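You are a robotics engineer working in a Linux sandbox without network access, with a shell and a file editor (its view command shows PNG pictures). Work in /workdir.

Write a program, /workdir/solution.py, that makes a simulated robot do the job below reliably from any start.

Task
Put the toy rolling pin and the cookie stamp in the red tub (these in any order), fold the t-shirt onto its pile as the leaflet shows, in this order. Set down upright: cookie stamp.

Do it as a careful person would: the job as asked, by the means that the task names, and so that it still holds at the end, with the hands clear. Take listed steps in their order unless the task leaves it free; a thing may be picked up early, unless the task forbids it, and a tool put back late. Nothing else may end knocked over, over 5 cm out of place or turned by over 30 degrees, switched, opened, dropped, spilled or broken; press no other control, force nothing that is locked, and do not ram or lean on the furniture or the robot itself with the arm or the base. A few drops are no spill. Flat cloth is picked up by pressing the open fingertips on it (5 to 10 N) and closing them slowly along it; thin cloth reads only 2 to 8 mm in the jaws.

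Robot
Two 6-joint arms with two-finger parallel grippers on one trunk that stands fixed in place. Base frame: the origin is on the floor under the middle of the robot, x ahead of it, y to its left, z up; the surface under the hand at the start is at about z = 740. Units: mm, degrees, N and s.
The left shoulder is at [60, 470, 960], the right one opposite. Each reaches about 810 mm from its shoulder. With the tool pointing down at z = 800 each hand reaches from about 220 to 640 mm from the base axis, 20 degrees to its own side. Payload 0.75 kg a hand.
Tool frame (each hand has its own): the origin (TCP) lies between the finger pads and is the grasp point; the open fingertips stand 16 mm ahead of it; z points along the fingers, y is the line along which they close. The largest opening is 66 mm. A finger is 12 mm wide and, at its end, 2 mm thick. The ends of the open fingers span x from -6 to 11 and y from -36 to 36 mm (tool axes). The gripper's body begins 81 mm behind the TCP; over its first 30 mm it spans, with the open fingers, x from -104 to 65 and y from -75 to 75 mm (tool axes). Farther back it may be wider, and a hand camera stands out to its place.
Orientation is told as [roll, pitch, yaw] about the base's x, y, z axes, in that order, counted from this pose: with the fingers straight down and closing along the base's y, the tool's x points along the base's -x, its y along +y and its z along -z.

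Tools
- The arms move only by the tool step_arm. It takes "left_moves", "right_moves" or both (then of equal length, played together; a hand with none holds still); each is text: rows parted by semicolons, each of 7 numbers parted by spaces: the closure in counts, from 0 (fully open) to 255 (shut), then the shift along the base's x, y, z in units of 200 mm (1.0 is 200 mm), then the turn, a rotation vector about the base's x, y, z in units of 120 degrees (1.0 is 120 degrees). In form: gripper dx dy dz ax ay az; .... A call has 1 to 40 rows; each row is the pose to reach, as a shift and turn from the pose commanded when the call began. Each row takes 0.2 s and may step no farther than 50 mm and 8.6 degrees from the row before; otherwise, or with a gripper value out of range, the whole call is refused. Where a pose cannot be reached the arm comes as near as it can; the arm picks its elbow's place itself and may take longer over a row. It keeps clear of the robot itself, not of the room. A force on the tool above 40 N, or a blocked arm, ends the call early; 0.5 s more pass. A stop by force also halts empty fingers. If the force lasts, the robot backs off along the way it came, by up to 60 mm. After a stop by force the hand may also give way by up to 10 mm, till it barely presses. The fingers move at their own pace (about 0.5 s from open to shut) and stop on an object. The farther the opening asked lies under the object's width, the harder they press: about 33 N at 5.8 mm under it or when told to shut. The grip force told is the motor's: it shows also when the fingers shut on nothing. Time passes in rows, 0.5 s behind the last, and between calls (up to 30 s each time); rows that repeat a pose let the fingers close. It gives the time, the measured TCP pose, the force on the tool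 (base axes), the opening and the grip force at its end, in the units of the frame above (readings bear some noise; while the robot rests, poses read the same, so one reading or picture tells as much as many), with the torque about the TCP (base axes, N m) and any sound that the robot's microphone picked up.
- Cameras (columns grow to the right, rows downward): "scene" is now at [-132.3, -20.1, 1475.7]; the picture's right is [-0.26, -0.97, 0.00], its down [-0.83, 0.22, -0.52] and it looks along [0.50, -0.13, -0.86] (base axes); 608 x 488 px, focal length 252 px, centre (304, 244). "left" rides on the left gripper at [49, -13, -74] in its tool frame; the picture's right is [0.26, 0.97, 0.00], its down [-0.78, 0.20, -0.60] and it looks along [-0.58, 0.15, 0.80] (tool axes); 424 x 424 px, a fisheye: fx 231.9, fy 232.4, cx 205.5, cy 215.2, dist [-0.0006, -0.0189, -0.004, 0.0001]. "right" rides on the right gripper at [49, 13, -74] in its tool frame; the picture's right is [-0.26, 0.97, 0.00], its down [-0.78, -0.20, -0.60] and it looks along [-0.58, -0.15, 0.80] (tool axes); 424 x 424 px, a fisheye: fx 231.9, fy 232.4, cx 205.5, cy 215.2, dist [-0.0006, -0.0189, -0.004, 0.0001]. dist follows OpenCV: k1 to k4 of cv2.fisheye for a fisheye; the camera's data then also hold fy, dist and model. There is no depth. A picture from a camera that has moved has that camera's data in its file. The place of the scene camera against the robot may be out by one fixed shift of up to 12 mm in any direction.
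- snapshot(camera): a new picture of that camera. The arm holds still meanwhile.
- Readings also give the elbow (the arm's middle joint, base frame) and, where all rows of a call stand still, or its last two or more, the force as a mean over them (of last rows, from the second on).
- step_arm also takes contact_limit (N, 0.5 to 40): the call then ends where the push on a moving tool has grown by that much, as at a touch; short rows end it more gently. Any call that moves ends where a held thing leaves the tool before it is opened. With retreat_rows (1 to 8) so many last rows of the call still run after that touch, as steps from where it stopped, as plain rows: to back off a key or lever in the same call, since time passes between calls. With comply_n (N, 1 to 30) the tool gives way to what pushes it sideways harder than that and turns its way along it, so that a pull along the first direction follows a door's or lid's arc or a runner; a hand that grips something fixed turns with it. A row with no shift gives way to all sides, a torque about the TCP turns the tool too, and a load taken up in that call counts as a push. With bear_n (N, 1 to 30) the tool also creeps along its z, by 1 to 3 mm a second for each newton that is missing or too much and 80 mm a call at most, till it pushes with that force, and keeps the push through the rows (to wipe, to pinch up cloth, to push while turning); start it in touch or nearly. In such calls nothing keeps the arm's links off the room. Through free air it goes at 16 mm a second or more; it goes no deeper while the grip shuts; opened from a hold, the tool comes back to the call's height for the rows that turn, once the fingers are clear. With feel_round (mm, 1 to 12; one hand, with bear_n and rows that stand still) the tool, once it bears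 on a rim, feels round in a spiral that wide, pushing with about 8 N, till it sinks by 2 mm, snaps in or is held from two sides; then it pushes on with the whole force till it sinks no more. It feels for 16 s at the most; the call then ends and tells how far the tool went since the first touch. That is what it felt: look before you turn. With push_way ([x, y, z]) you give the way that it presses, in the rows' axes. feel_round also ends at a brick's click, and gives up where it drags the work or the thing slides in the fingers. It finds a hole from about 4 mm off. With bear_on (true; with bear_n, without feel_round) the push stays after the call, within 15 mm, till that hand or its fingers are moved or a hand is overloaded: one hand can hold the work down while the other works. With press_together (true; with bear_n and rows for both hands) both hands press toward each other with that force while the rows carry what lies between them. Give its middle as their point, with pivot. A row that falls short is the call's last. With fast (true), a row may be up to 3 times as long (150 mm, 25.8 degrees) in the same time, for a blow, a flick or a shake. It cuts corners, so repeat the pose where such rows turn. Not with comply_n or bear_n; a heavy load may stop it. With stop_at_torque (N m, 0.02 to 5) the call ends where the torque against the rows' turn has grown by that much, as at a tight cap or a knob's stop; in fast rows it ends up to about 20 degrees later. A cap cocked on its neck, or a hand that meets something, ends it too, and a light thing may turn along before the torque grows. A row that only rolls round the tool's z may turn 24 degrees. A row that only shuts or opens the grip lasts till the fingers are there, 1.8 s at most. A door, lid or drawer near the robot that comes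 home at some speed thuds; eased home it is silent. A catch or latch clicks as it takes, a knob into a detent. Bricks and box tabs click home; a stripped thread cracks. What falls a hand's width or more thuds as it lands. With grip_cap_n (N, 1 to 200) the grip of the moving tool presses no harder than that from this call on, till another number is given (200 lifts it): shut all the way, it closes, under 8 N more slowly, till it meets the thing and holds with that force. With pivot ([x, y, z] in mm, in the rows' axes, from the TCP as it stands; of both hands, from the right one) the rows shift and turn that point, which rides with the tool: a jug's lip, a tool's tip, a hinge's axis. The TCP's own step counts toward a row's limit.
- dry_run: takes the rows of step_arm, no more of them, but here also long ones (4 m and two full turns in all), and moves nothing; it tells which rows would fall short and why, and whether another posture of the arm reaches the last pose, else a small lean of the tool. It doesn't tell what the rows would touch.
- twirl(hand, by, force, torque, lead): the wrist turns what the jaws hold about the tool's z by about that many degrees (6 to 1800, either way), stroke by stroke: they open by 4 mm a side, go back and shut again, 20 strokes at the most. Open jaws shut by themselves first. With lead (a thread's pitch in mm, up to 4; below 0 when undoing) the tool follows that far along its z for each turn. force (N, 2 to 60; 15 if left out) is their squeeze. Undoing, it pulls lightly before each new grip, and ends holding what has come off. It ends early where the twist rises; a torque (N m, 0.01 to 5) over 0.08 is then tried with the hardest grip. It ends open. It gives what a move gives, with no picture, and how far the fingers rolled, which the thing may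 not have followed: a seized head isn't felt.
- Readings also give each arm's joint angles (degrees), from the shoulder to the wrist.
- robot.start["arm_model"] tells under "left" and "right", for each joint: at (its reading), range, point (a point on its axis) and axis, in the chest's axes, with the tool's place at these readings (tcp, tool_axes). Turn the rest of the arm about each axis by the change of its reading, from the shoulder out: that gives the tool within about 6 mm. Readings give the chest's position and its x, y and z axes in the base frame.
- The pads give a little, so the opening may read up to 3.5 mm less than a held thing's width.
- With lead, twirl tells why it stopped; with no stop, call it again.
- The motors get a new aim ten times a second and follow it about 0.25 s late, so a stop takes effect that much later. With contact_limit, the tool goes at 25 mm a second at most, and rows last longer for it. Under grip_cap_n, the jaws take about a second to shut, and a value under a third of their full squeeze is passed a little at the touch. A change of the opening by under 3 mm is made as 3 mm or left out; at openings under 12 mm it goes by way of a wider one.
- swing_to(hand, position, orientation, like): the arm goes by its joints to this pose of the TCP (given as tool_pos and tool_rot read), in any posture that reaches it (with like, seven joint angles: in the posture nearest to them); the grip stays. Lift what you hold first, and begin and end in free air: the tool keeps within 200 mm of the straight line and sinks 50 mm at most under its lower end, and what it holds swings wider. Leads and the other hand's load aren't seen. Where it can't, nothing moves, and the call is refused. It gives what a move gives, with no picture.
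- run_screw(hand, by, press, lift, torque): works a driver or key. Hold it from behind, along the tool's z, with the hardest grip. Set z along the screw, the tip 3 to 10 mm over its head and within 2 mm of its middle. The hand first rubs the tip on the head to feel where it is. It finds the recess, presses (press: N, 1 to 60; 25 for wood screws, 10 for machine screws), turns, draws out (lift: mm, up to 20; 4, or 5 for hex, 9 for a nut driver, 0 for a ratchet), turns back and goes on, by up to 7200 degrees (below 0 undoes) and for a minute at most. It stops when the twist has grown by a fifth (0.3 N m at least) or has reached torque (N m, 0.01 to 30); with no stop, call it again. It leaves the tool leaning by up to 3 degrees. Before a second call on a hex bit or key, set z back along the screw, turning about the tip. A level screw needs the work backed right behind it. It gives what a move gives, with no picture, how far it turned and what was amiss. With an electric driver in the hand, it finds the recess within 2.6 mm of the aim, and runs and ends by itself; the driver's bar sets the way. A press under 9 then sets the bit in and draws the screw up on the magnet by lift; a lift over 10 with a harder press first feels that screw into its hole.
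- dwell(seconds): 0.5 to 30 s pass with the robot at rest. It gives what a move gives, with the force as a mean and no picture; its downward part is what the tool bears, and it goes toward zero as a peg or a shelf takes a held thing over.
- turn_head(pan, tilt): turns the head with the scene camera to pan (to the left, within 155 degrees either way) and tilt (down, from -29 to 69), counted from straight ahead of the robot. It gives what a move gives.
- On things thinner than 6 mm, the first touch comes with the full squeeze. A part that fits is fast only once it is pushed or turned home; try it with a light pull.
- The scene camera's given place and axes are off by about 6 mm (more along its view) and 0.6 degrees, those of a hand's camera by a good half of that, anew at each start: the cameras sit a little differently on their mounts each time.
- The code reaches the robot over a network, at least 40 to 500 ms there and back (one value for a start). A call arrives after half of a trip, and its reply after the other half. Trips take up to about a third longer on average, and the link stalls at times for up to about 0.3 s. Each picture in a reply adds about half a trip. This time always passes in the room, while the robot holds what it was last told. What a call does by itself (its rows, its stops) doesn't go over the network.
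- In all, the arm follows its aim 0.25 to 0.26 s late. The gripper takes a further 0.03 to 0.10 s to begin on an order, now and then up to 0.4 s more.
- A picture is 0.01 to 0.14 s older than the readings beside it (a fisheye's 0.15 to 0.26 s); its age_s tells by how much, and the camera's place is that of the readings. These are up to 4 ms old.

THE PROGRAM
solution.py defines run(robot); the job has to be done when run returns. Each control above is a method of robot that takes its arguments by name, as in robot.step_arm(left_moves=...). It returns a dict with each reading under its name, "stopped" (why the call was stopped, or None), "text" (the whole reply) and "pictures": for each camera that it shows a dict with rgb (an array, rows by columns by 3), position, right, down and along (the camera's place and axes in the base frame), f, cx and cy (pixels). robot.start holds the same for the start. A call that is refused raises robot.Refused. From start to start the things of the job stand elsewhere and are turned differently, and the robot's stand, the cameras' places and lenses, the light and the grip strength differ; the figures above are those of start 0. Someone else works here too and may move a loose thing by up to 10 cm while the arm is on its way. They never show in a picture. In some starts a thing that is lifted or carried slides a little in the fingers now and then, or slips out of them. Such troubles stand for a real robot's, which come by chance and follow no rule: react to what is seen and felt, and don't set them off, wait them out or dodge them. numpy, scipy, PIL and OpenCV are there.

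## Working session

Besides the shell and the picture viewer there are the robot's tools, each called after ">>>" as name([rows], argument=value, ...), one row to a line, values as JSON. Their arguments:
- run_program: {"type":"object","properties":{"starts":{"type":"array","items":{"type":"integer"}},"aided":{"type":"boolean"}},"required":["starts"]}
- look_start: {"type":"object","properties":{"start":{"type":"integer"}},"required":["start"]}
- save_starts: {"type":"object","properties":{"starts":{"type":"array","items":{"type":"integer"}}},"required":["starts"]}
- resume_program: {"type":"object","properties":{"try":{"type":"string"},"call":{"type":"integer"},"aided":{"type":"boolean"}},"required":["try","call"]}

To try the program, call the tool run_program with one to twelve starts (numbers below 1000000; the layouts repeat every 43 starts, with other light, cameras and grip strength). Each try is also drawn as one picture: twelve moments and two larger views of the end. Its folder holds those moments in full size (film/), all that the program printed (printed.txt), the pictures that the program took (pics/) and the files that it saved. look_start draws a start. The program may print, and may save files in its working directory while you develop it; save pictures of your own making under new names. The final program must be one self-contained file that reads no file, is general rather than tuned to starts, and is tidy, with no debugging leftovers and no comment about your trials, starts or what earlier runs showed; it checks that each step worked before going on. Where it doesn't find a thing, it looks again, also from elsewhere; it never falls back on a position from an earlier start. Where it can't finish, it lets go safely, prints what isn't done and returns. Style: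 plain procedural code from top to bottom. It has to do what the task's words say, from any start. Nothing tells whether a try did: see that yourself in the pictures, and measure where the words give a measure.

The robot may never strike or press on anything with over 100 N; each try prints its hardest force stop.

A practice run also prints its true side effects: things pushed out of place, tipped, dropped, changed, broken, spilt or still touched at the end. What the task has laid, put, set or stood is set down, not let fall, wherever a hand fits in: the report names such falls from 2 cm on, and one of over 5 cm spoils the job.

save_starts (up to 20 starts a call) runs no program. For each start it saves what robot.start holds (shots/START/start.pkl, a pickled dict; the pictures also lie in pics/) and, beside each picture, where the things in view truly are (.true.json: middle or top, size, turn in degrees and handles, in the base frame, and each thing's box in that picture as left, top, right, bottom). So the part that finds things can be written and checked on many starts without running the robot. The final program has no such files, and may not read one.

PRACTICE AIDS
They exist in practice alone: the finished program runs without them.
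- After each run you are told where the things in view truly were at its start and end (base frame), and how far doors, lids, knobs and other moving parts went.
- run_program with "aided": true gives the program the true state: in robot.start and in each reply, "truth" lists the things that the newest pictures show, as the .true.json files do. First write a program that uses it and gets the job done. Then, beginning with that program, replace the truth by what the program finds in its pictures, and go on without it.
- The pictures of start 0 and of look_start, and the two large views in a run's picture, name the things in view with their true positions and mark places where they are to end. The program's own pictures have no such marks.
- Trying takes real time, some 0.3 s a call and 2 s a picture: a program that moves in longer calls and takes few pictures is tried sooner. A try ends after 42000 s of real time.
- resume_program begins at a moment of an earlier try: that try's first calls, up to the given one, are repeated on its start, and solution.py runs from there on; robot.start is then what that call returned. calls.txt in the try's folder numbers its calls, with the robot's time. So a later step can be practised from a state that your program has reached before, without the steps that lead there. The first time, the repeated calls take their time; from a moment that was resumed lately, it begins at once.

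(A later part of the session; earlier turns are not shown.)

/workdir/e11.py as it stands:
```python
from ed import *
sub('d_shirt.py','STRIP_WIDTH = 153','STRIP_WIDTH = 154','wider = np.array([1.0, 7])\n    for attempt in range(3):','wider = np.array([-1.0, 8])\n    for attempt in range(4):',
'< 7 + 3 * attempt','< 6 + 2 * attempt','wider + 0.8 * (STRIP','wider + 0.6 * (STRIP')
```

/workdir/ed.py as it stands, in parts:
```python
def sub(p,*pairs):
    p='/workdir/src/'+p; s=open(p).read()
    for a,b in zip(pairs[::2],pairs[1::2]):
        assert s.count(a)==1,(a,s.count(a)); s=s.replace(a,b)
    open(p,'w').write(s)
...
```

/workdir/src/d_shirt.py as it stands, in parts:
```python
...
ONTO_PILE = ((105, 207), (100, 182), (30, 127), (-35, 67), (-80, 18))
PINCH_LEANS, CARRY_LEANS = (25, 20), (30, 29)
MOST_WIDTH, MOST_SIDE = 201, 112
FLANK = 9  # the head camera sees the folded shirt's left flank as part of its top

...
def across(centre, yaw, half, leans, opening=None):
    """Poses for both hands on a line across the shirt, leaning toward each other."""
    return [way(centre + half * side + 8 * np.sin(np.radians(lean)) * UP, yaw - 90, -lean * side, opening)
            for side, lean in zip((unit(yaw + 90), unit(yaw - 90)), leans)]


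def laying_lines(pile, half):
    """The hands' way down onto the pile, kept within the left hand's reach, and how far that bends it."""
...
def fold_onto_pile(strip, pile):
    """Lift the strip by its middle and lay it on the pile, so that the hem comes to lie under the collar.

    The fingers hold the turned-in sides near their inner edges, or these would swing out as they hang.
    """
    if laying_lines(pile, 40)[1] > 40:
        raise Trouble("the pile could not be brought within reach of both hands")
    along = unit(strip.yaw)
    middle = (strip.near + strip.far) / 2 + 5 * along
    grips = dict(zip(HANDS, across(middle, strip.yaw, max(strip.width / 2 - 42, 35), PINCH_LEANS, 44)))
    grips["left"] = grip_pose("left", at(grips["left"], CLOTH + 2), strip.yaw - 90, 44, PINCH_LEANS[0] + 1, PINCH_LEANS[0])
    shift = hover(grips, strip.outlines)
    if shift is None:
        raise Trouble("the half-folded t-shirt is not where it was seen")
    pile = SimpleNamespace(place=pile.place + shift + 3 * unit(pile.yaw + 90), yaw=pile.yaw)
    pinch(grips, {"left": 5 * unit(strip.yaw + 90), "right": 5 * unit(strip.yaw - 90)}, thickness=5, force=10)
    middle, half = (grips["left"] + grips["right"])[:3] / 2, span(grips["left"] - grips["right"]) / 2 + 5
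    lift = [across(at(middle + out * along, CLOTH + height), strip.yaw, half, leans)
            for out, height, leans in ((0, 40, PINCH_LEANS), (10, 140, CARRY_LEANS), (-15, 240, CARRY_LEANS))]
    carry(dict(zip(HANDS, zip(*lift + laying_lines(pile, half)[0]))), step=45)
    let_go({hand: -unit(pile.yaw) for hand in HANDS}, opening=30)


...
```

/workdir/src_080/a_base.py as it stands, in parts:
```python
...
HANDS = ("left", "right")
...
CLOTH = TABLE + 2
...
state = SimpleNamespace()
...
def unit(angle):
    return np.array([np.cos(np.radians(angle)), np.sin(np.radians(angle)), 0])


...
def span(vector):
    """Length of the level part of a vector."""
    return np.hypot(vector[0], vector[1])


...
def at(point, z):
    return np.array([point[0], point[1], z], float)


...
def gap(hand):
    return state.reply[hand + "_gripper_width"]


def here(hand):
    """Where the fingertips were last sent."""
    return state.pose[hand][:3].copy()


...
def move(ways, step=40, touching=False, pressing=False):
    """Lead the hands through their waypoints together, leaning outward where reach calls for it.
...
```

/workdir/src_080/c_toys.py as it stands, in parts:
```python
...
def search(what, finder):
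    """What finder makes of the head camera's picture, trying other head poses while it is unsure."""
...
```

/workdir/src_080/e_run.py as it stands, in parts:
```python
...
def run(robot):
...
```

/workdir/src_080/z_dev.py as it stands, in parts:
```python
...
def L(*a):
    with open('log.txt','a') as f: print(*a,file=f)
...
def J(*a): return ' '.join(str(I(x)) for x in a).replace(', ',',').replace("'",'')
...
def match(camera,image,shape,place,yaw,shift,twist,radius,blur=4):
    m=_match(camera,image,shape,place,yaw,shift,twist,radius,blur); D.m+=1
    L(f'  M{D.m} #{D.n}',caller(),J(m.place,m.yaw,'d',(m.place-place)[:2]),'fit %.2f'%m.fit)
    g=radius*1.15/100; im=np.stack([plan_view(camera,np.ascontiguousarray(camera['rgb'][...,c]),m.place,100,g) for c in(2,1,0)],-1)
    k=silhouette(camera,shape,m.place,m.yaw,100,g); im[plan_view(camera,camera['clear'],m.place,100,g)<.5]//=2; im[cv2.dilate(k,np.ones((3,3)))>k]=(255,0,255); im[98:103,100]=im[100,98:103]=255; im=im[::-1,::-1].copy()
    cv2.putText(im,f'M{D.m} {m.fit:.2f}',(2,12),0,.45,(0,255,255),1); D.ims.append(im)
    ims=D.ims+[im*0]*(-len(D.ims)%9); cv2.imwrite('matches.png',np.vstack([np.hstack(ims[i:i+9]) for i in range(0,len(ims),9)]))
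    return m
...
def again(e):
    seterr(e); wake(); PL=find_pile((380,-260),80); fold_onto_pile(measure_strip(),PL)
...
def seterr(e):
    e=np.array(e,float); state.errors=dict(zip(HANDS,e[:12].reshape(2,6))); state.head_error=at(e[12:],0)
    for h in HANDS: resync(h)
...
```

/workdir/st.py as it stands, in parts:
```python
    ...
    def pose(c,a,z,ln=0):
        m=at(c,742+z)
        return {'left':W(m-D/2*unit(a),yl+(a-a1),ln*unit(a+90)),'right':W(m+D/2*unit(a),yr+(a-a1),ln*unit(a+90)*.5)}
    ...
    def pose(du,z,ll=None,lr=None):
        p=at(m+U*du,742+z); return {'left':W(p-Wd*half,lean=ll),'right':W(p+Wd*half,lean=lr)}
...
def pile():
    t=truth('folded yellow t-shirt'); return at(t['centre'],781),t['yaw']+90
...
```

View /workdir/v/a.png

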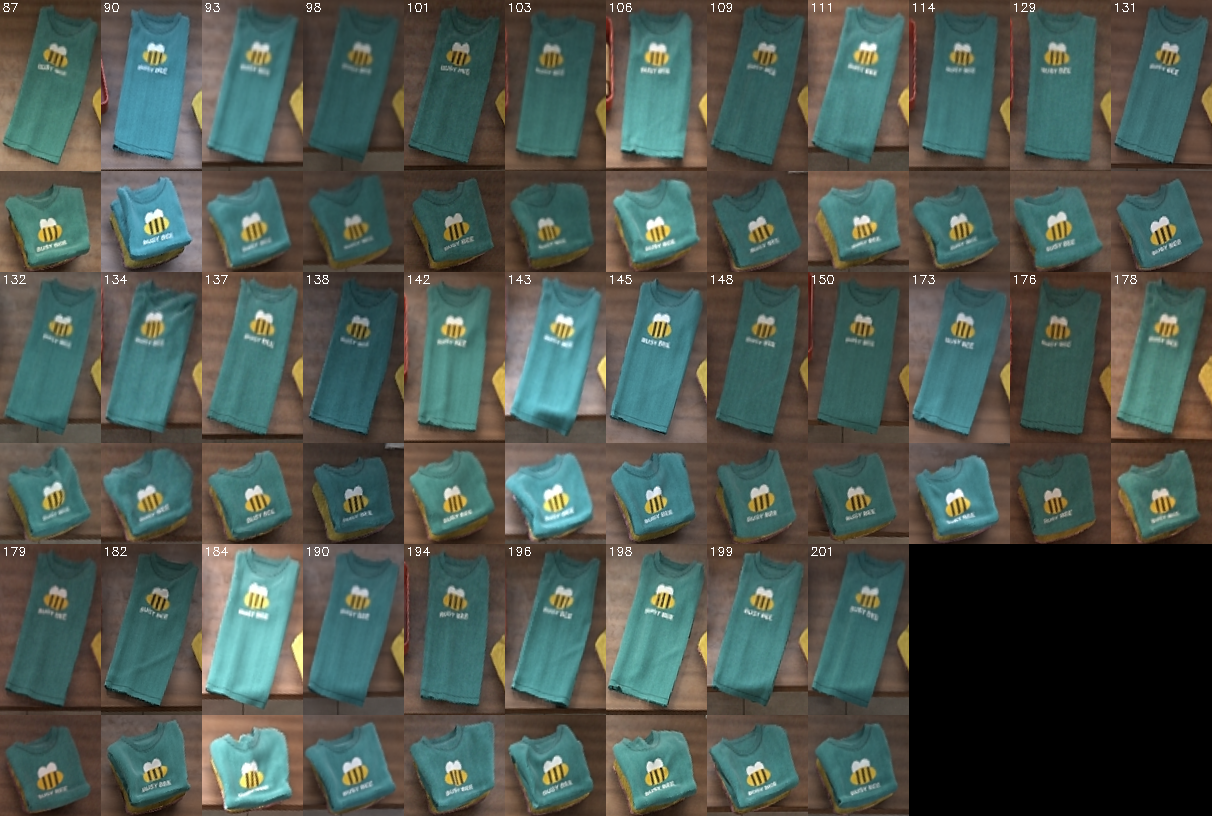

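```bash
cd /workdir && sed -n 98,117p runs/081_start194/calls.txt | tr '\n' ';'; ls runs/081_start194/film; grep -h "pinch<fold_onto" runs/0[5-6]*/log.txt | awk '{print $5,$(NF-2)}' | sort | awk '{a[$1]=a[$1]" "$2} END{for(k in a)print k,a[k]}' | cut -c1-900
```

```text
98 190.1 s snapshot;99 194.2 s step_arm;100 195.5 s step_arm;101 196.3 s step_arm;102 200.3 s step_arm;103 203.8 s step_arm;104 203.9 s snapshot;105 204.1 s snapshot;106 208.3 s step_arm;107 208.3 s snapshot;108 208.5 s snapshot;109 210.5 s step_arm;110 212.7 s step_arm;111 215.4 s step_arm;112 216.5 s step_arm;113 218.7 s step_arm;114 223.4 s step_arm;115 225.8 s step_arm;116 229.4 s step_arm;117 229.4 s snapshot;00_0s.png
01_32s.png
02_55s.png
03_70s.png
04_91s.png
05_128s.png
06_159s.png
07_200s.png
08_241s.png
09_266s.png
10_308s.png
11_335s.png
l  4.4 47.3 5.1 6.2 6.2 6.4 6.5 6.5 6.6 6.7 6.7 6.8 6.8 7.0 7.0 7.1 7.3 7.7 7.8 8.1 8.1 8.4 8.5
r  3.1 4.2 47.3 48.3 5.0 5.1 5.8 5.9 6.3 6.4 6.9 7.0 7.3 7.3 7.3 7.5 7.6 7.6 7.7 7.8 7.8 7.8 8.0 8.1 8.7
5  5
8  8 8 8 8 8 8 8 8 8 8 8 8 8 8 8 8 8
```

```bash
cd /workdir && cat > rt.py <<'E'
import glob,sys
for d in sorted(sum([glob.glob('runs/'+a) for a in sys.argv[1:]],[]),key=lambda d:int(d.split('start')[-1])):
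    c=[l.split() for l in open(d+'/calls.txt') if l[0].isdigit()]
    k=[i for i in range(1,len(c)-1) if c[i][3]=='snapshot' and c[i-1][3]=='snapshot' and c[i+1][3]=='step_arm']
    ps=sorted(p.split('/')[-1] for p in glob.glob(d+'/pics/*.png'))
    i=k[-1]; j=i+1
    while c[j][3]!='snapshot': j+=1
    print(d.split('start')[-1],f'@{c[i][0]}',[round(float(c[m][1])-float(c[m-1][1]),1) for m in range(i+1,j)])
E
python3 rt.py '067_*' '068_*' '081_*'
```

```text
87 @93 [2.0, 2.3, 4.8, 2.5, 3.7]Traceback (most recent call last):
  File "/workdir/rt.py", line 6, in <module>
    i=k[-1]; j=i+1
      ~^^^^
IndexError: list index out of range
```

```bash
cd /workdir && sed -i 's/    i=k\[-1\]/    if not k: continue\n    i=k[-1]/' rt.py && python3 rt.py '067_*' '068_*' '081_*' | tr -d ' ' | tr '\n' ' '
```

```text
87@93[2.0,2.3,4.8,2.5,3.7] 90@117[3.0,2.6,5.3,2.7,3.9] 93@93[2.0,2.3,4.9,2.6,3.7] 98@109[2.1,2.2,4.9,2.3,3.8] 101@95[2.4,2.2,4.9,2.4,3.6] 103@111[2.7,2.3,5.3,2.4,3.8] 106@102[1.9,2.3,5.1,2.4,3.7] 109@110[2.4,2.5,5.3,2.7,4.0] 111@126[2.2,2.4,5.5,2.6,3.8] 114@104[2.5,2.6,2.7,1.7,2.7,5.4,3.1,4.1] 129@110[2.1,2.2,5.0,2.5,3.7] 131@96[2.4,2.5,5.2,2.9,3.9] 132@101[2.6,2.5,5.7,2.8,4.0] 134@131[2.3,2.4,5.1,2.6,3.6] 137@93[2.3,2.5,2.1,1.6,2.4,5.3,2.7,3.8] 138@96[2.4,2.2,4.8,2.4,3.6] 142@109[2.7,2.2,5.1,2.5,3.6] 143@122[2.1,2.3,5.0,2.7,3.8] 145@116[2.5,2.3,5.0,2.5,3.7] 148@120[2.0,2.3,2.0,1.3,2.3,5.0,2.5,3.7] 150@119[2.2,2.3,5.4,2.6,3.7] 173@93[1.9,2.2,4.8,2.4,3.7] 176@114[3.0,2.4,5.1,2.6,3.9] 178@93[2.2,2.3,5.0,2.9,3.8] 179@114[2.7,2.4,2.8,1.4,2.3,5.1,2.6,3.8] 182@117[2.0,2.3,4.9,2.7,3.7] 184@116[2.1,2.4,5.0,2.5,3.6] 190@109[2.5,2.3,5.0,2.7,3.6] 194@108[2.0,2.2,2.7,1.1,2.2,4.7,2.4,3.6] 196@113[1.9,2.2,4.9,2.4,3.4] 198@95[2.0,2.3,4.8,2.7,3.6] 199@130[2.0,2.2,4.9,2.5,3.7] 201@120[3.0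,2.3,5.1,2.6,3.6] 
```

```bash
cd /workdir && echo "L('  G',gap('left'),gap('right'),J(read_pose('left'),read_pose('right'))); cams('a')" > q/a; cp q/a q/b; cp q/a q/c
```

```text
(no output)
```

>>> resume_program(try="081_start194", call=110)

```text
start 194: the program ran to its end; ended at 213 s after 6 calls; force stops 0; side effects: kid pile was pushed out of place; kid tee is still touched; picture: runs/086_start194/film.png
truly, at the start (base frame, mm): toy rolling pin middle [304.0, 53.0, 756.0], turned -83.0 degrees; kid tub top [505.0, 110.0, 744.0], turned -90.0 degrees; cookie stamp middle [483.0, 0.0, 771.0], turned -78.0 degrees; teal t-shirt middle [505.0, -240.0, 742.0], its own corners (two of the hem, then the upper outer ends) [[287.0, -107.0, 742.0], [314.0, -407.0, 743.0], [626.0, -460.0, 743.0], [586.0, -1.0, 743.0]], the middle of its top edge [684.0, -224.0, 742.0], 100% lying open; red tub middle [505.0, 110.0, 762.0], turned -90.0 degrees
truly, at the end (base frame, mm): toy rolling pin middle [508.0, 89.0, 760.0], turned 5.0 degrees; kid tub top [507.0, 103.0, 744.0], turned -90.0 degrees; cookie stamp middle [440.0, 114.0, 775.0], turned -72.0 degrees; teal t-shirt middle [488.0, -75.0, 747.0], its own corners (two of the hem, then the upper outer ends) [[312.0, -43.0, 742.0], [300.0, -86.0, 741.0], [556.0, -38.0, 741.0], [583.0, -139.0, 758.0]], the middle of its top edge [648.0, -92.0, 742.0], 43% lying open; red tub middle [507.0, 103.0, 762.0], turned -90.0 degrees; folded yellow t-shirt middle [363.0, -264.0, 770.0], turned -72.0 degrees; folded pink t-shirt middle [368.0, -265.0, 750.0], turned -74.0 degrees
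truly, parts that move: white pastry box inner wall turns from 90 (shut) to 0 (open) degrees: 0 at the start, 0 to 0 on the way, 0 at the end; white pastry box wall top turns from 90 (shut) to 0 (open) degrees: -0 at the start, -0 to -0 on the way, -0 at the end; white pastry box front wall turns from 90 (shut) to 0 (open) degrees: -0 at the start, -0 to -0 on the way, -0 at the end
```

>>> resume_program(try="081_start194", call=114)

```text
start 194: the program ran to its end; ended at 224 s after 6 calls; force stops 0; side effects: kid pile was pushed out of place; kid tee is still touched; picture: runs/087_start194/film.png
truly, at the start (base frame, mm): toy rolling pin middle [304.0, 53.0, 756.0], turned -83.0 degrees; kid tub top [505.0, 110.0, 744.0], turned -90.0 degrees; cookie stamp middle [483.0, 0.0, 771.0], turned -78.0 degrees; teal t-shirt middle [505.0, -240.0, 742.0], its own corners (two of the hem, then the upper outer ends) [[287.0, -107.0, 742.0], [314.0, -407.0, 743.0], [626.0, -460.0, 743.0], [586.0, -1.0, 743.0]], the middle of its top edge [684.0, -224.0, 742.0], 100% lying open; red tub middle [505.0, 110.0, 762.0], turned -90.0 degrees
truly, at the end (base frame, mm): toy rolling pin middle [508.0, 89.0, 760.0], turned 5.0 degrees; kid tub top [507.0, 103.0, 744.0], turned -90.0 degrees; cookie stamp middle [440.0, 114.0, 775.0], turned -72.0 degrees; teal t-shirt middle [359.0, -271.0, 795.0], its own corners (two of the hem, then the upper outer ends) [[407.0, -225.0, 788.0], [455.0, -327.0, 780.0], [431.0, -272.0, 791.0], [421.0, -275.0, 798.0]], the middle of its top edge [449.0, -235.0, 783.0], 29% lying open; folded yellow t-shirt middle [363.0, -264.0, 770.0], turned -72.0 degrees; folded pink t-shirt middle [368.0, -265.0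, 750.0], turned -74.0 degrees; red tub middle [507.0, 103.0, 762.0], turned -90.0 degrees
```

```bash
cd /workdir; ls q; grep -E '^  G|TROUBLE' runs/08[67]_start194/log.txt | cut -c1-200; python3 -c "
import cv2,numpy as np
cv2.imwrite('v/a.png',np.vstack([np.hstack(np.split(cv2.imread(f'runs/{k}_start194/cam_a.png'),3)) for k in ('086','087')]))"
```

```text
c
runs/086_start194/log.txt:  G 4.0 6.3 [480,-45,753,-91,0,-27,4] [475,-105,744,-95,1,20,6]
runs/087_start194/log.txt:  G 5.6 3.1 [276,-240,806,-73,13,-42,6] [300,-323,806,-73,-10,27,3]
```

View /workdir/v/a.png

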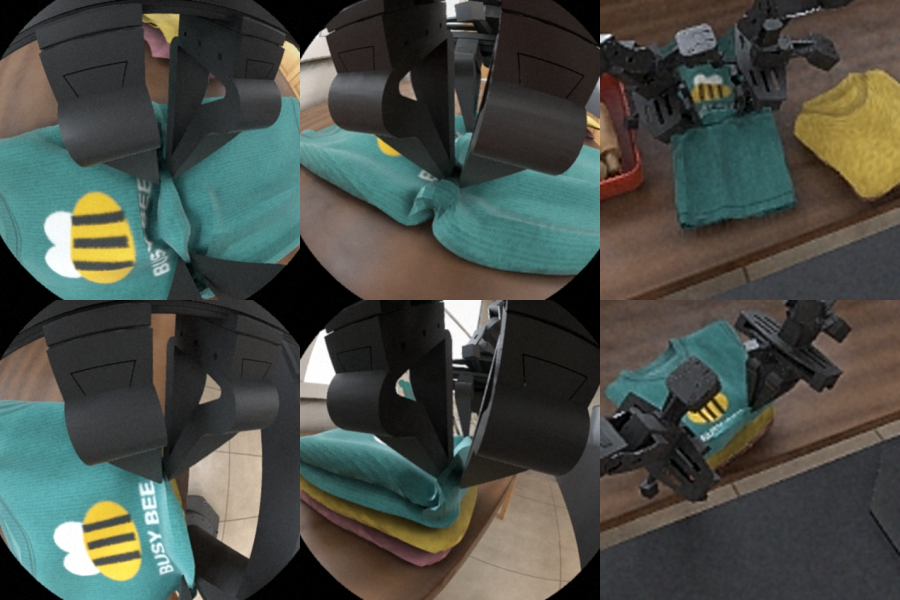

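```bash
cd /workdir && cat > gp.py <<'E'
import glob,re
for d in sorted(glob.glob('runs/0[4-8]*')):
    try: t=open(d+'/log.txt').read()
    except: continue
    for seg in t.split('press<pinch')[1:]:
        pass
    ls=t.split('\n'); out=[]; cur={}
    for l in ls:
        m=re.match(r'#\d+ \d+ \[\d+\] (pinch|carry)<fold_onto_pile (l|r) .* w ([\d.]+)',l)
        if m: cur.setdefault(m[2],[]).append(m[1][0]+m[3])
        if l.startswith('  G cor') and cur:
            c=eval(re.search(r'cor (\S+)',l)[1]); ys=[p[1] for p in c]
            print(d[5:],' '.join(cur.get('l',[])),'|',' '.join(cur.get('r',[])),'| l',max(ys),'r',min(ys),'w',max(ys)-min(ys)); cur={}
E
python3 gp.py | tail -48 | sed 's/p4[0-9]\.[0-9] //g; s/_start/_/'
```

```text
045_10 p6.5 | p7.8 | l 97 r -77 w 174
045_11 p7.1 | p4.2 p6.1 | l 76 r -76 w 152
045_13 p6.7 | p6.7 | l 83 r -70 w 153
045_15 p7.4 | p6.1 | l 80 r -90 w 170
045_16 p7.3 | p6.1 | l 88 r -80 w 168
045_19 p6.1 | p6.8 | l 100 r -69 w 169
045_21 p4.2 p3.1 p52.5 p6.3 | p7.8 | l 85 r -103 w 188
045_26 p4.8 p3.6 p52.4 p6.0 | p7.2 | l 82 r -100 w 182
045_3 p6.9 | p4.4 p6.0 | l 84 r -93 w 177
045_9 p5.9 | p7.0 | l 87 r -93 w 180
047_0 p7.4 | p7.0 | l 92 r -83 w 175
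047_1 p4.3 p5.3 | p7.4 | l 78 r -87 w 165
047_13 p6.2 | p6.4 | l 73 r -88 w 161
047_21 p5.9 | p7.6 | l 84 r -96 w 180
047_26 p7.2 | p7.2 | l 85 r -89 w 174
047_3 p6.4 | p7.6 | l 72 r -87 w 159
047_9 p7.8 | p8.2 | l 76 r -94 w 170
049_12 p7.3 | p8.1 | l 104 r -84 w 188
049_16 p7.0 | p7.0 | l 97 r -90 w 187
049_17 p8.0 | p7.1 | l 88 r -81 w 169
049_19 p6.2 | p7.6 | l 88 r -81 w 169
049_2 p8.1 | p7.8 | l 97 r -73 w 170
049_23 p6.6 | p7.0 | l 76 r -91 w 167
049_24 p8.4 | p6.5 | l 88 r -74 w 162
049_4 p6.5 | p7.8 | l 99 r -72 w 171
049_5 p6.1 | p7.0 | l 84 r -95 w 179
049_7 p8.1 | p7.0 | l 103 r -78 w 181
050_10 p7.8 | p7.8 | l 96 r -101 w 197
050_14 p8.4 | p6.9 | l 81 r -87 w 168
050_15 p6.7 | p5.9 | l 77 r -73 w 150
050_18 p6.6 | p6.3 | l 87 r -98 w 185
050_20 p7.0 | p8.7 | l 77 r -87 w 164
050_22 p6.2 | p4.2 p5.0 | l 93 r -109 w 202
050_25 p8.1 | p8.1 | l 95 r -83 w 178
050_28 p8.1 | p6.4 | l 94 r -90 w 184
050_29 p6.4 | p7.5 | l 76 r -87 w 163
050_6 p6.8 | p5.1 | l 95 r -110 w 205
050_8 p6.7 | p7.7 | l 80 r -78 w 158
066_10 p6.5 | p7.8 | l 100 r -80 w 180
066_22 p6.2 | p7.3 | l 85 r -98 w 183
066_27 p6.5 | p7.0 | l 80 r -107 w 187
066_43 p5.1 | p8.0 | l 76 r -80 w 156
066_44 p7.7 | p7.3 | l 96 r -88 w 184
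066_46 p7.0 | p7.8 | l 89 r -90 w 179
066_52 p6.8 | p7.6 | l 79 r -81 w 160
066_54 p7.1 | p7.6 | l 78 r -98 w 176
066_56 p7.3 | p7.3 | l 79 r -80 w 159
066_6 p4.4 p8.5 | p3.1 p5.8 | l 90 r -85 w 175
```

```bash
cd /workdir && cat > gp.py <<'E'
import glob,re,sys
rows=[]
for d in sorted(sum([glob.glob('runs/'+a) for a in sys.argv[1:]],[])):
    try: t=open(d+'/log.txt').read()
    except: continue
    cur={}
    for l in t.split('\n'):
        m=re.match(r'#\d+ \d+ \[\d+\] (pinch<fold_onto_pile|carry<\S+) (l|r) .* w ([\d.]+)',l)
        if m and (m[1][0]=='p' or cur) and float(m[3])<20: cur.setdefault(m[2],[]).append(m[1][0]+m[3])
        if l.startswith('  G cor') and cur:
            c=eval(re.search(r'cor (\S+)',l)[1]); ys=[p[1] for p in c]
            rows.append((max(ys)-min(ys),f"{d[5:].replace('_start','_')} {' '.join(cur.get('l',[]))} | {' '.join(cur.get('r',[]))} | {max(ys)} {min(ys)} w{max(ys)-min(ys)}")); cur={}
for w,r in sorted(rows): print(r)
E
python3 gp.py '047*' '049*' '050*' '066*'
```

```text
050_15 p6.7 c6.1 | p5.9 c5.8 | 77 -73 w150
066_43 p5.1 c5.1 | p8.0 c7.4 | 76 -80 w156
050_8 p6.7 c6.4 | p7.7 c6.7 | 80 -78 w158
047_3 p6.4 c6.0 | p7.6 c6.4 | 72 -87 w159
066_56 p7.3 c6.6 | p7.3 c7.0 | 79 -80 w159
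066_52 p6.8 c6.2 | p7.6 c7.0 | 79 -81 w160
047_13 p6.2 c6.0 | p6.4 c5.5 | 73 -88 w161
049_24 p8.4 c7.3 | p6.5 c5.9 | 88 -74 w162
050_29 p6.4 c6.2 | p7.5 c7.0 | 76 -87 w163
050_20 p7.0 c6.7 | p8.7 c8.1 | 77 -87 w164
047_1 p4.3 p5.3 c5.0 | p7.4 c6.8 | 78 -87 w165
049_23 p6.6 c6.4 | p7.0 c6.6 | 76 -91 w167
050_14 p8.4 c7.5 | p6.9 c6.3 | 81 -87 w168
049_17 p8.0 c7.1 | p7.1 c6.9 | 88 -81 w169
049_19 p6.2 c5.2 | p7.6 c7.4 | 88 -81 w169
047_9 p7.8 c7.0 | p8.2 c7.0 | 76 -94 w170
049_2 p8.1 c7.1 | p7.8 c7.1 | 97 -73 w170
049_4 p6.5 c5.2 | p7.8 c7.8 | 99 -72 w171
047_26 p7.2 c6.4 | p7.2 c6.8 | 85 -89 w174
047_0 p7.4 c7.0 | p7.0 c6.4 | 92 -83 w175
066_6 p4.4 p8.5 c5.8 | p3.1 p5.8 c5.4 | 90 -85 w175
066_54 p7.1 c4.1 | p7.6 c6.9 | 78 -98 w176
050_25 p8.1 c7.2 | p8.1 c7.8 | 95 -83 w178
049_5 p6.1 c5.7 | p7.0 c6.5 | 84 -95 w179
066_46 p7.0 c6.6 | p7.8 c6.2 | 89 -90 w179
047_21 p5.9 c3.4 | p7.6 c6.7 | 84 -96 w180
066_10 p6.5 c6.2 | p7.8 c7.2 | 100 -80 w180
049_7 p8.1 c7.0 | p7.0 c6.7 | 103 -78 w181
066_22 p6.2 c5.9 | p7.3 c6.7 | 85 -98 w183
050_28 p8.1 c7.5 | p6.4 c6.0 | 94 -90 w184
066_44 p7.7 c7.0 | p7.3 c6.6 | 96 -88 w184
050_18 p6.6 c5.9 | p6.3 c5.6 | 87 -98 w185
049_16 p7.0 c6.5 | p7.0 c6.6 | 97 -90 w187
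066_27 p6.5 c5.8 | p7.0 c6.5 | 80 -107 w187
049_12 p7.3 c7.0 | p8.1 c7.3 | 104 -84 w188
050_10 p7.8 c7.0 | p7.8 c3.5 | 96 -101 w197
050_22 p6.2 c5.9 | p4.2 p5.0 c4.8 | 93 -109 w202
050_6 p6.8 c6.5 | p5.1 c4.4 | 95 -110 w205
```

```bash
cd /workdir && rm -f q/*; cat >> src/z_dev.py <<'E'
def lift_test(e,yaw,pile):
    seterr(e); pile=SimpleNamespace(place=at(pile,768),yaw=pile[2]); along=unit(yaw)
    for h in HANDS: state.pose[h][6]=0
    l,r=here('left'),here('right'); middle,half=(l+r)/2,span(l-r)/2+5; out=[(gap('left'),gap('right'))]
    lift=[across(at(middle+o*along,CLOTH+z),yaw,half,ln) for o,z,ln in((0,40,PINCH_LEANS),(5,90,PINCH_LEANS),(10,140,CARRY_LEANS),(0,190,CARRY_LEANS),(-15,240,CARRY_LEANS))]
    for ln in lift+laying_lines(pile,half)[0]:
        move(dict(zip(HANDS,zip(ln))),45); out.append((gap('left'),gap('right')))
    L('  G',J(l,r,half),out)
E
./mk.sh; echo "lift_test([-0.3,-0.02,-0.09,2.47,0.0,-2.61,0.09,0.04,-0.62,0.43,0.41,-0.72,-9.67,2.0],-3,[365.0,-260.0,17.6])" > q/a
grep -E '^  E|pinch<fold_onto|N folded|P work|^  B' runs/050_start10/log.txt | cut -c1-130;  grep -E '^  E|pinch<fold_onto|N folded|P work|^  B' runs/050_start6/log.txt | cut -c1-130
```

```text
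  E [0.28,0.25,-0.06,-2.53,0.11,-1.04,-0.26,-0.24,0.05,-0.45,-0.21,-1.69,-13.15,3.74]
  N folded -13 161 386
  P work 106 [380,-232,750] 16 [375,-233,770] 17
  B 106 [0.28,0.25,-0.06,-2.53,0.11,-1.04,-0.26,-0.24,0.05,-0.45,-0.21,-1.69,-13.15,3.74]
  N folded -13 161 386
  ! near pinch<fold_onto_pile 0 8 158 [2,2]
#112 223 [871] pinch<fold_onto_pile l [470,-4,738,-103,-6,-24] e [6,-8,11] F [-2,2,8] w 7.8 q [42,65,0,42,22,61,-72] 
#112 223 [871] pinch<fold_onto_pile r [452,-79,735,-103,5,19] e [7,4,7] F [-2,-2,8] w 7.8 q [40,46,0,81,21,38,131] 
  E [-0.87,0.0,0.01,1.2,-0.35,1.76,0.73,-0.39,0.08,-3.18,0.55,-1.78,3.26,0.13]
  N folded -14 156 385
  P work 103 [387,-227,750] 20 [380,-229,770] 20
  B 103 [-0.87,0.0,0.01,1.2,-0.35,1.76,0.73,-0.39,0.08,-3.18,0.55,-1.78,3.26,0.13]
  N folded -14 156 385
  ! near pinch<fold_onto_pile 0 8 154 [2,2]
#109 224 [1158] pinch<fold_onto_pile l [485,-1,738,-104,-5,-25] e [6,-8,9] F [10,-9,8] w 6.8 q [40,67,0,38,26,63,-70] 
#109 224 [1158] pinch<fold_onto_pile r [468,-71,735,-104,5,19] e [9,7,8] F [-4,-4,5] w 5.1 q [39,49,0,74,22,40,133] 
```

>>> resume_program(try="081_start194", call=113)

```text
start 194: the program ran to its end; ended at 231 s after 13 calls; force stops 0; side effects: kid pile was pushed out of place; kid tee is still touched; picture: runs/088_start194/film.png
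truly, at the start (base frame, mm): toy rolling pin middle [304.0, 53.0, 756.0], turned -83.0 degrees; kid tub top [505.0, 110.0, 744.0], turned -90.0 degrees; cookie stamp middle [483.0, 0.0, 771.0], turned -78.0 degrees; teal t-shirt middle [505.0, -240.0, 742.0], its own corners (two of the hem, then the upper outer ends) [[287.0, -107.0, 742.0], [314.0, -407.0, 743.0], [626.0, -460.0, 743.0], [586.0, -1.0, 743.0]], the middle of its top edge [684.0, -224.0, 742.0], 100% lying open; red tub middle [505.0, 110.0, 762.0], turned -90.0 degrees
truly, at the end (base frame, mm): toy rolling pin middle [508.0, 89.0, 760.0], turned 5.0 degrees; kid tub top [507.0, 103.0, 744.0], turned -90.0 degrees; cookie stamp middle [440.0, 114.0, 775.0], turned -72.0 degrees; teal t-shirt middle [357.0, -276.0, 795.0], its own corners (two of the hem, then the upper outer ends) [[399.0, -235.0, 786.0], [449.0, -322.0, 788.0], [413.0, -271.0, 798.0], [417.0, -301.0, 808.0]], the middle of its top edge [451.0, -250.0, 782.0], 27% lying open; folded yellow t-shirt middle [363.0, -264.0, 770.0], turned -72.0 degrees; folded pink t-shirt middle [368.0, -265.0, 750.0], turned -74.0 degrees; red tub middle [507.0, 103.0, 762.0], turned -90.0 degrees
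```

```bash
cd /workdir && grep -E '^  G|TROUBLE' runs/088_start194/log.txt | cut -c1-300; echo "lift_test([0.28,0.25,-0.06,-2.53,0.11,-1.04,-0.26,-0.24,0.05,-0.45,-0.21,-1.69,-13.15,3.74],-13,[375.0,-233.0,17])" > q/a
```

```text
  G [482,-34,750] [476,-102,748] 39 [(5.6, 6.1), (5.4, 3.1), (5.4, 3.1), (5.4, 3.1), (5.4, 3.1), (5.4, 3.1), (5.4, 3.1), (5.4, 3.1), (5.4, 3.1), (5.4, 3.1), (5.6, 3.1)]
```

>>> resume_program(try="050_start10", call=112)

```text
start 10: the program ran to its end; ended at 235 s after 13 calls; force stops 0; side effects: kid pile was pushed out of place; kid tee is still touched; picture: runs/089_start10/film.png
truly, at the start (base frame, mm): toy rolling pin middle [327.0, 166.0, 756.0], turned 119.0 degrees; kid tub top [505.0, 160.0, 744.0], turned -90.0 degrees; cookie stamp middle [368.0, 19.0, 771.0], turned -51.0 degrees; teal t-shirt middle [505.0, -190.0, 742.0], its own corners (two of the hem, then the upper outer ends) [[287.0, -57.0, 742.0], [314.0, -357.0, 743.0], [626.0, -410.0, 743.0], [586.0, 49.0, 743.0]], the middle of its top edge [684.0, -174.0, 742.0], 100% lying open; red tub middle [505.0, 160.0, 762.0], turned -90.0 degrees
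truly, at the end (base frame, mm): toy rolling pin middle [488.0, 141.0, 760.0], turned -169.0 degrees; kid tub top [504.0, 156.0, 744.0], turned -91.0 degrees; cookie stamp middle [443.0, 172.0, 775.0], turned -34.0 degrees; teal t-shirt middle [375.0, -236.0, 794.0], its own corners (two of the hem, then the upper outer ends) [[438.0, -200.0, 789.0], [453.0, -287.0, 793.0], [443.0, -237.0, 789.0], [446.0, -246.0, 798.0]], the middle of its top edge [467.0, -202.0, 781.0], 28% lying open; folded yellow t-shirt middle [375.0, -233.0, 770.0], turned -73.0 degrees; folded pink t-shirt middle [380.0, -232.0, 750.0], turned -74.0 degrees; red tub middle [504.0, 156.0, 762.0], turned -91.0 degrees
truly, parts that move: white pastry box inner wall turns from 90 (shut) to 0 (open) degrees: 0 at the start, 0 to 0 on the way, 0 at the end; white pastry box wall top turns from 90 (shut) to 0 (open) degrees: -0 at the start, -0 to -0 on the way, -0 at the end; white pastry box front wall turns from 90 (shut) to 0 (open) degrees: -0 at the start, -0 to -0 on the way, -0 at the end; white pastry box right front ear turns from 90 (shut) to 0 (open) degrees: -0 at the start, -0 to -0 on the way, -0 at the end
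```

```bash
cd /workdir && grep -E '^  G|TROUBLE' runs/089_start10/log.txt | cut -c1-300
```

```text
  G [476,-12,750] [459,-75,743] 37 [(7.8, 7.8), (7.5, 7.0), (7.5, 3.8), (7.5, 3.8), (7.5, 3.8), (7.5, 3.8), (7.0, 3.5), (7.0, 3.5), (7.0, 3.5), (7.0, 3.5), (7.0, 3.5)]
```

```bash
cd /workdir && python3 - <<'E'
from ed import *
sub('d_shirt.py','PINCH_LEANS, 44)))','PINCH_LEANS, BITE)))','strip.yaw - 90, 44, PINCH','strip.yaw - 90, BITE, PINCH','PINCH_LEANS, CARRY_LEANS = (25, 20), (30, 29)\n','PINCH_LEANS, CARRY_LEANS = (25, 20), (30, 29)\nBITE = 44\n')
E
./mk.sh; cat > mq.sh <<'E'
# mq.sh 'settings' run... : queue again() jobs
cd /workdir; s="$1"; shift; i=0
for r in "$@"; do i=$((i+1)); l=$(grep '^  B' runs/$r/log.txt | head -1); echo "$s; again($(echo $l | cut -d' ' -f3))" > q/j$(printf %02d $i); echo -n "$r:$(echo $l | cut -d' ' -f2) "; done
E
bash mq.sh 'BITE=56' 050_start10 050_start6 050_start22 047_start21 066_start54 066_start6; echo "BITE=56; again([-0.3,-0.02,-0.09,2.47,0.0,-2.61,0.09,0.04,-0.62,0.43,0.41,-0.72,-9.67,2.0])" > q/j07
```

```text
050_start10:106 050_start6:103 050_start22:109 047_start21:110 066_start54:117 066_start6:112 
```

>>> resume_program(try="050_start10", call=106, aided=true)

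```text
start 10: the program ran to its end; ended at 242 s after 19 calls; force stops 0; side effects: kid pile was pushed out of place; picture: runs/090_start10/film.png
truly, at the start (base frame, mm): toy rolling pin middle [327.0, 166.0, 756.0], turned 119.0 degrees; kid tub top [505.0, 160.0, 744.0], turned -90.0 degrees; cookie stamp middle [368.0, 19.0, 771.0], turned -51.0 degrees; teal t-shirt middle [505.0, -190.0, 742.0], its own corners (two of the hem, then the upper outer ends) [[287.0, -57.0, 742.0], [314.0, -357.0, 743.0], [626.0, -410.0, 743.0], [586.0, 49.0, 743.0]], the middle of its top edge [684.0, -174.0, 742.0], 100% lying open; red tub middle [505.0, 160.0, 762.0], turned -90.0 degrees
truly, at the end (base frame, mm): toy rolling pin middle [488.0, 141.0, 760.0], turned -169.0 degrees; kid tub top [504.0, 156.0, 744.0], turned -91.0 degrees; cookie stamp middle [443.0, 172.0, 775.0], turned -34.0 degrees; teal t-shirt middle [365.0, -239.0, 797.0], its own corners (two of the hem, then the upper outer ends) [[435.0, -180.0, 786.0], [431.0, -245.0, 787.0], [417.0, -226.0, 787.0], [430.0, -269.0, 804.0]], the middle of its top edge [453.0, -202.0, 783.0], 28% lying open; hexagon cake middle [345.0, 560.0, 758.0], turned -90.0 degrees; jam tart middle [365.0, -765.0, 750.0], turned -90.0 degrees; hexagon cake middle [345.0, 650.0, 758.0], turned -90.0 degrees; chocolate brownie middle [455.0, -765.0, 751.0], turned -95.0 degrees; honey bun middle [365.0, -850.0, 752.0], turned -90.0 degrees; low wooden block middle [450.0, 670.0, 753.0], turned -90.0 degrees; cake square middle [455.0, -850.0, 752.0], turned -86.0 degrees; red tub middle [504.0, 156.0, 762.0], turned -91.0 degrees; t-shirt leaflet middle [706.0, -704.0, 873.0], turned -86.0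 degrees; white pastry box inner wall middle [440.0, -952.0, 741.0], turned to 0.0 degrees (shut 90.0, open 0.0)
truly, parts that move: white pastry box inner wall turns from 90 (shut) to 0 (open) degrees: 0 at the start, 0 to 0 on the way, 0 at the end; white pastry box wall top turns from 90 (shut) to 0 (open) degrees: -0 at the start, -0 to -0 on the way, -0 at the end; white pastry box front wall turns from 90 (shut) to 0 (open) degrees: -0 at the start, -0 to -0 on the way, -0 at the end; white pastry box right front ear turns from 90 (shut) to 0 (open) degrees: -0 at the start, -0 to -0 on the way, -0 at the end
```

>>> resume_program(try="050_start6", call=103, aided=true)

```text
start 6: the program ran to its end; ended at 252 s after 22 calls; force stops 0; side effects: kid pile was pushed out of place; picture: runs/091_start6/film.png
truly, at the start (base frame, mm): toy rolling pin middle [342.0, 103.0, 756.0], turned -90.0 degrees; kid tub top [505.0, 210.0, 744.0], turned -90.0 degrees; cookie stamp middle [452.0, 52.0, 771.0], turned -78.0 degrees; teal t-shirt middle [505.0, -140.0, 742.0], its own corners (two of the hem, then the upper outer ends) [[287.0, -7.0, 742.0], [314.0, -307.0, 743.0], [626.0, -360.0, 743.0], [586.0, 99.0, 743.0]], the middle of its top edge [684.0, -124.0, 742.0], 100% lying open; red tub middle [505.0, 210.0, 762.0], turned -90.0 degrees; folded yellow t-shirt middle [431.0, -462.0, 770.0], turned -110.0 degrees; folded pink t-shirt middle [434.0, -460.0, 750.0], turned -112.0 degrees
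truly, at the end (base frame, mm): toy rolling pin middle [506.0, 199.0, 760.0], turned 5.0 degrees; kid tub top [505.0, 210.0, 744.0], turned -90.0 degrees; cookie stamp middle [435.0, 225.0, 775.0], turned -64.0 degrees; teal t-shirt middle [371.0, -235.0, 796.0], its own corners (two of the hem, then the upper outer ends) [[449.0, -188.0, 791.0], [457.0, -229.0, 789.0], [404.0, -192.0, 796.0], [414.0, -272.0, 810.0]], the middle of its top edge [457.0, -190.0, 804.0], 26% lying open; jam tart middle [365.0, -715.0, 750.0], turned -90.0 degrees; hexagon cake middle [345.0, 610.0, 758.0], turned -90.0 degrees; chocolate brownie middle [455.0, -715.0, 751.0], turned -95.0 degrees; honey bun middle [365.0, -800.0, 752.0], turned -90.0 degrees; cake square middle [455.0, -800.0, 752.0], turned -86.0 degrees; hexagon cake middle [345.0, 700.0, 758.0], turned -90.0 degrees; red tub middle [505.0, 210.0, 762.0], turned -90.0 degrees; low wooden block middle [450.0, 720.0, 753.0], turned -90.0 degrees; white pastry box inner wall middle [440.0, -902.0, 741.0], turned to 0.0 degrees (shut 90.0, open 0.0); white pastry box right front ear middle [334.0, -956.0, 741.0], turned to -0.0 degrees (shut 90.0, open 0.0); white pastry box wall top middle [440.0, -929.0, 741.0], turned to -0.0 degrees (shut 90.0, open 0.0); t-shirt leaflet middle [706.0, -658.0, 873.0], turned -93.0 degrees
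truly, parts that move: white pastry box inner wall turns from 90 (shut) to 0 (open) degrees: 0 at the start, 0 to 0 on the way, 0 at the end; white pastry box right front ear turns from 90 (shut) to 0 (open) degrees: -0 at the start, -0 to -0 on the way, -0 at the end; white pastry box wall top turns from 90 (shut) to 0 (open) degrees: -0 at the start, -0 to -0 on the way, -0 at the end; white pastry box front wall turns from 90 (shut) to 0 (open) degrees: -0 at the start, -0 to -0 on the way, -0 at the end
```

>>> resume_program(try="050_start22", call=109, aided=true)

```text
start 22: the program ran to its end; ended at 256 s after 19 calls; force stops 0; side effects: kid pile was pushed out of place; picture: runs/092_start22/film.png
truly, at the start (base frame, mm): toy rolling pin middle [304.0, 53.0, 756.0], turned -83.0 degrees; kid tub top [505.0, 110.0, 744.0], turned -90.0 degrees; cookie stamp middle [483.0, 0.0, 771.0], turned -78.0 degrees; teal t-shirt middle [505.0, -239.0, 742.0], its own corners (two of the hem, then the upper outer ends) [[287.0, -107.0, 742.0], [314.0, -407.0, 743.0], [626.0, -460.0, 743.0], [586.0, -1.0, 743.0]], the middle of its top edge [684.0, -224.0, 742.0], 100% lying open; red tub middle [505.0, 110.0, 762.0], turned -90.0 degrees
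truly, at the end (base frame, mm): toy rolling pin middle [507.0, 90.0, 760.0], turned 4.0 degrees; kid tub top [507.0, 103.0, 744.0], turned -90.0 degrees; cookie stamp middle [444.0, 119.0, 775.0], turned -72.0 degrees; teal t-shirt middle [360.0, -283.0, 793.0], its own corners (two of the hem, then the upper outer ends) [[453.0, -232.0, 788.0], [442.0, -297.0, 794.0], [410.0, -306.0, 803.0], [410.0, -294.0, 801.0]], the middle of its top edge [449.0, -256.0, 791.0], 30% lying open; hexagon cake middle [345.0, 510.0, 758.0], turned -90.0 degrees; hexagon cake middle [345.0, 600.0, 758.0], turned -90.0 degrees; jam tart middle [365.0, -815.0, 750.0], turned -90.0 degrees; low wooden block middle [450.0, 620.0, 753.0], turned -90.0 degrees; chocolate brownie middle [455.0, -815.0, 751.0], turned -95.0 degrees; honey bun middle [365.0, -900.0, 752.0], turned -90.0 degrees; cake square middle [455.0, -900.0, 752.0], turned -86.0 degrees; folded yellow t-shirt middle [366.0, -280.0, 770.0], turned -72.0 degrees; t-shirt leaflet middle [681.0, -711.0, 873.0], turned -81.0 degrees; folded pink t-shirt middle [373.0, -279.0, 750.0], turned -73.0 degrees
truly, parts that move: white pastry box inner wall turns from 90 (shut) to 0 (open) degrees: 0 at the start, 0 to 0 on the way, 0 at the end; white pastry box wall top turns from 90 (shut) to 0 (open) degrees: -0 at the start, -0 to -0 on the way, -0 at the end; white pastry box front wall turns from 90 (shut) to 0 (open) degrees: -0 at the start, -0 to -0 on the way, -0 at the end
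```

>>> resume_program(try="047_start21", call=110, aided=true)

```text
start 21: the program ran to its end; ended at 281 s after 19 calls; force stops 0; side effects: kid pile was pushed out of place; picture: runs/093_start21/film.png
truly, at the start (base frame, mm): toy rolling pin middle [382.0, 135.0, 756.0], turned -76.0 degrees; kid tub top [555.0, 110.0, 744.0], turned -90.0 degrees; cookie stamp middle [438.0, 4.0, 771.0], turned -82.0 degrees; teal t-shirt middle [555.0, -239.0, 742.0], its own corners (two of the hem, then the upper outer ends) [[337.0, -107.0, 742.0], [364.0, -407.0, 743.0], [676.0, -460.0, 743.0], [636.0, -1.0, 743.0]], the middle of its top edge [734.0, -224.0, 742.0], 100% lying open; red tub middle [555.0, 110.0, 762.0], turned -90.0 degrees
truly, at the end (base frame, mm): toy rolling pin middle [565.0, 98.0, 760.0], turned 4.0 degrees; kid tub top [555.0, 110.0, 744.0], turned -90.0 degrees; cookie stamp middle [490.0, 128.0, 775.0], turned -69.0 degrees; teal t-shirt middle [363.0, -275.0, 797.0], its own corners (two of the hem, then the upper outer ends) [[416.0, -214.0, 783.0], [456.0, -305.0, 789.0], [406.0, -246.0, 787.0], [416.0, -308.0, 806.0]], the middle of its top edge [452.0, -255.0, 783.0], 26% lying open; hexagon cake middle [395.0, 510.0, 758.0], turned -90.0 degrees; hexagon cake middle [395.0, 600.0, 758.0], turned -90.0 degrees; jam tart middle [415.0, -815.0, 750.0], turned -90.0 degrees; low wooden block middle [500.0, 620.0, 753.0], turned -90.0 degrees; chocolate brownie middle [505.0, -815.0, 751.0], turned -95.0 degrees; honey bun middle [415.0, -900.0, 752.0], turned -90.0 degrees; cake square middle [505.0, -900.0, 752.0], turned -86.0 degrees; folded yellow t-shirt middle [380.0, -260.0, 770.0], turned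 -70.0 degrees; folded pink t-shirt middle [387.0, -258.0, 750.0], turned -71.0 degrees
truly, parts that move: white pastry box inner wall turns from 90 (shut) to 0 (open) degrees: 0 at the start, 0 to 0 on the way, 0 at the end; white pastry box wall top turns from 90 (shut) to 0 (open) degrees: -0 at the start, -0 to -0 on the way, -0 at the end; white pastry box front wall turns from 90 (shut) to 0 (open) degrees: -0 at the start, -0 to -0 on the way, -0 at the end
```

>>> resume_program(try="066_start54", call=117, aided=true)

```text
start 54: the program ran to its end; ended at 273 s after 19 calls; force stops 0; side effects: kid pile was pushed out of place; picture: runs/094_start54/film.png
truly, at the start (base frame, mm): toy rolling pin middle [354.0, 167.0, 756.0], turned -96.0 degrees; kid tub top [555.0, 160.0, 744.0], turned -90.0 degrees; cookie stamp middle [430.0, 37.0, 771.0], turned -104.0 degrees; teal t-shirt middle [555.0, -190.0, 742.0], its own corners (two of the hem, then the upper outer ends) [[337.0, -57.0, 742.0], [364.0, -357.0, 743.0], [676.0, -410.0, 743.0], [636.0, 49.0, 743.0]], the middle of its top edge [734.0, -174.0, 742.0], 100% lying open; red tub middle [555.0, 160.0, 762.0], turned -90.0 degrees
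truly, at the end (base frame, mm): toy rolling pin middle [557.0, 142.0, 760.0], turned 3.0 degrees; kid tub top [556.0, 156.0, 744.0], turned -90.0 degrees; cookie stamp middle [491.0, 172.0, 775.0], turned -90.0 degrees; teal t-shirt middle [359.0, -243.0, 797.0], its own corners (two of the hem, then the upper outer ends) [[424.0, -194.0, 789.0], [443.0, -235.0, 792.0], [387.0, -218.0, 798.0], [418.0, -271.0, 806.0]], the middle of its top edge [442.0, -215.0, 788.0], 25% lying open; hexagon cake middle [395.0, 560.0, 758.0], turned -90.0 degrees; jam tart middle [415.0, -765.0, 750.0], turned -90.0 degrees; hexagon cake middle [395.0, 650.0, 758.0], turned -90.0 degrees; chocolate brownie middle [505.0, -765.0, 751.0], turned -95.0 degrees; honey bun middle [415.0, -850.0, 752.0], turned -90.0 degrees; low wooden block middle [500.0, 670.0, 753.0], turned -90.0 degrees; cake square middle [505.0, -850.0, 752.0], turned -86.0 degrees; t-shirt leaflet middle [704.0, -653.0, 873.0], turned -90.0 degrees
truly, parts that move: white pastry box inner wall turns from 90 (shut) to 0 (open) degrees: 0 at the start, 0 to 0 on the way, 0 at the end; white pastry box wall top turns from 90 (shut) to 0 (open) degrees: -0 at the start, -0 to -0 on the way, -0 at the end; white pastry box front wall turns from 90 (shut) to 0 (open) degrees: -0 at the start, -0 to -0 on the way, -0 at the end; white pastry box right front ear turns from 90 (shut) to 0 (open) degrees: -0 at the start, -0 to -0 on the way, -0 at the end
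```

>>> resume_program(try="066_start6", call=112, aided=true)

```text
start 6: the program ran to its end; ended at 258 s after 19 calls; force stops 0; side effects: kid pile was pushed out of place; picture: runs/095_start6/film.png
truly, at the start (base frame, mm): toy rolling pin middle [342.0, 103.0, 756.0], turned -90.0 degrees; kid tub top [505.0, 210.0, 744.0], turned -90.0 degrees; cookie stamp middle [452.0, 52.0, 771.0], turned -78.0 degrees; teal t-shirt middle [505.0, -140.0, 742.0], its own corners (two of the hem, then the upper outer ends) [[287.0, -7.0, 742.0], [314.0, -307.0, 743.0], [626.0, -360.0, 743.0], [586.0, 99.0, 743.0]], the middle of its top edge [684.0, -124.0, 742.0], 100% lying open; red tub middle [505.0, 210.0, 762.0], turned -90.0 degrees; folded yellow t-shirt middle [431.0, -462.0, 770.0], turned -110.0 degrees; folded pink t-shirt middle [434.0, -460.0, 750.0], turned -112.0 degrees
truly, at the end (base frame, mm): toy rolling pin middle [507.0, 200.0, 760.0], turned 5.0 degrees; kid tub top [505.0, 210.0, 744.0], turned -90.0 degrees; cookie stamp middle [436.0, 225.0, 775.0], turned -64.0 degrees; teal t-shirt middle [363.0, -248.0, 797.0], its own corners (two of the hem, then the upper outer ends) [[450.0, -197.0, 785.0], [442.0, -246.0, 789.0], [412.0, -270.0, 794.0], [414.0, -274.0, 818.0]], the middle of its top edge [446.0, -214.0, 788.0], 25% lying open; jam tart middle [365.0, -715.0, 750.0], turned -90.0 degrees; hexagon cake middle [345.0, 610.0, 758.0], turned -90.0 degrees; chocolate brownie middle [455.0, -715.0, 751.0], turned -95.0 degrees; honey bun middle [365.0, -800.0, 752.0], turned -90.0 degrees; cake square middle [455.0, -800.0, 752.0], turned -86.0 degrees; hexagon cake middle [345.0, 700.0, 758.0],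 turned -90.0 degrees; red tub middle [505.0, 210.0, 762.0], turned -90.0 degrees; low wooden block middle [450.0, 720.0, 753.0], turned -90.0 degrees; white pastry box inner wall middle [440.0, -902.0, 741.0], turned to 0.0 degrees (shut 90.0, open 0.0); white pastry box right front ear middle [334.0, -956.0, 741.0], turned to -0.0 degrees (shut 90.0, open 0.0); white pastry box wall top middle [440.0, -929.0, 741.0], turned to -0.0 degrees (shut 90.0, open 0.0); t-shirt leaflet middle [706.0, -658.0, 873.0], turned -93.0 degrees
truly, parts that move: white pastry box inner wall turns from 90 (shut) to 0 (open) degrees: 0 at the start, 0 to 0 on the way, 0 at the end; white pastry box right front ear turns from 90 (shut) to 0 (open) degrees: -0 at the start, -0 to -0 on the way, -0 at the end; white pastry box wall top turns from 90 (shut) to 0 (open) degrees: -0 at the start, -0 to -0 on the way, -0 at the end; white pastry box front wall turns from 90 (shut) to 0 (open) degrees: -0 at the start, -0 to -0 on the way, -0 at the end
```

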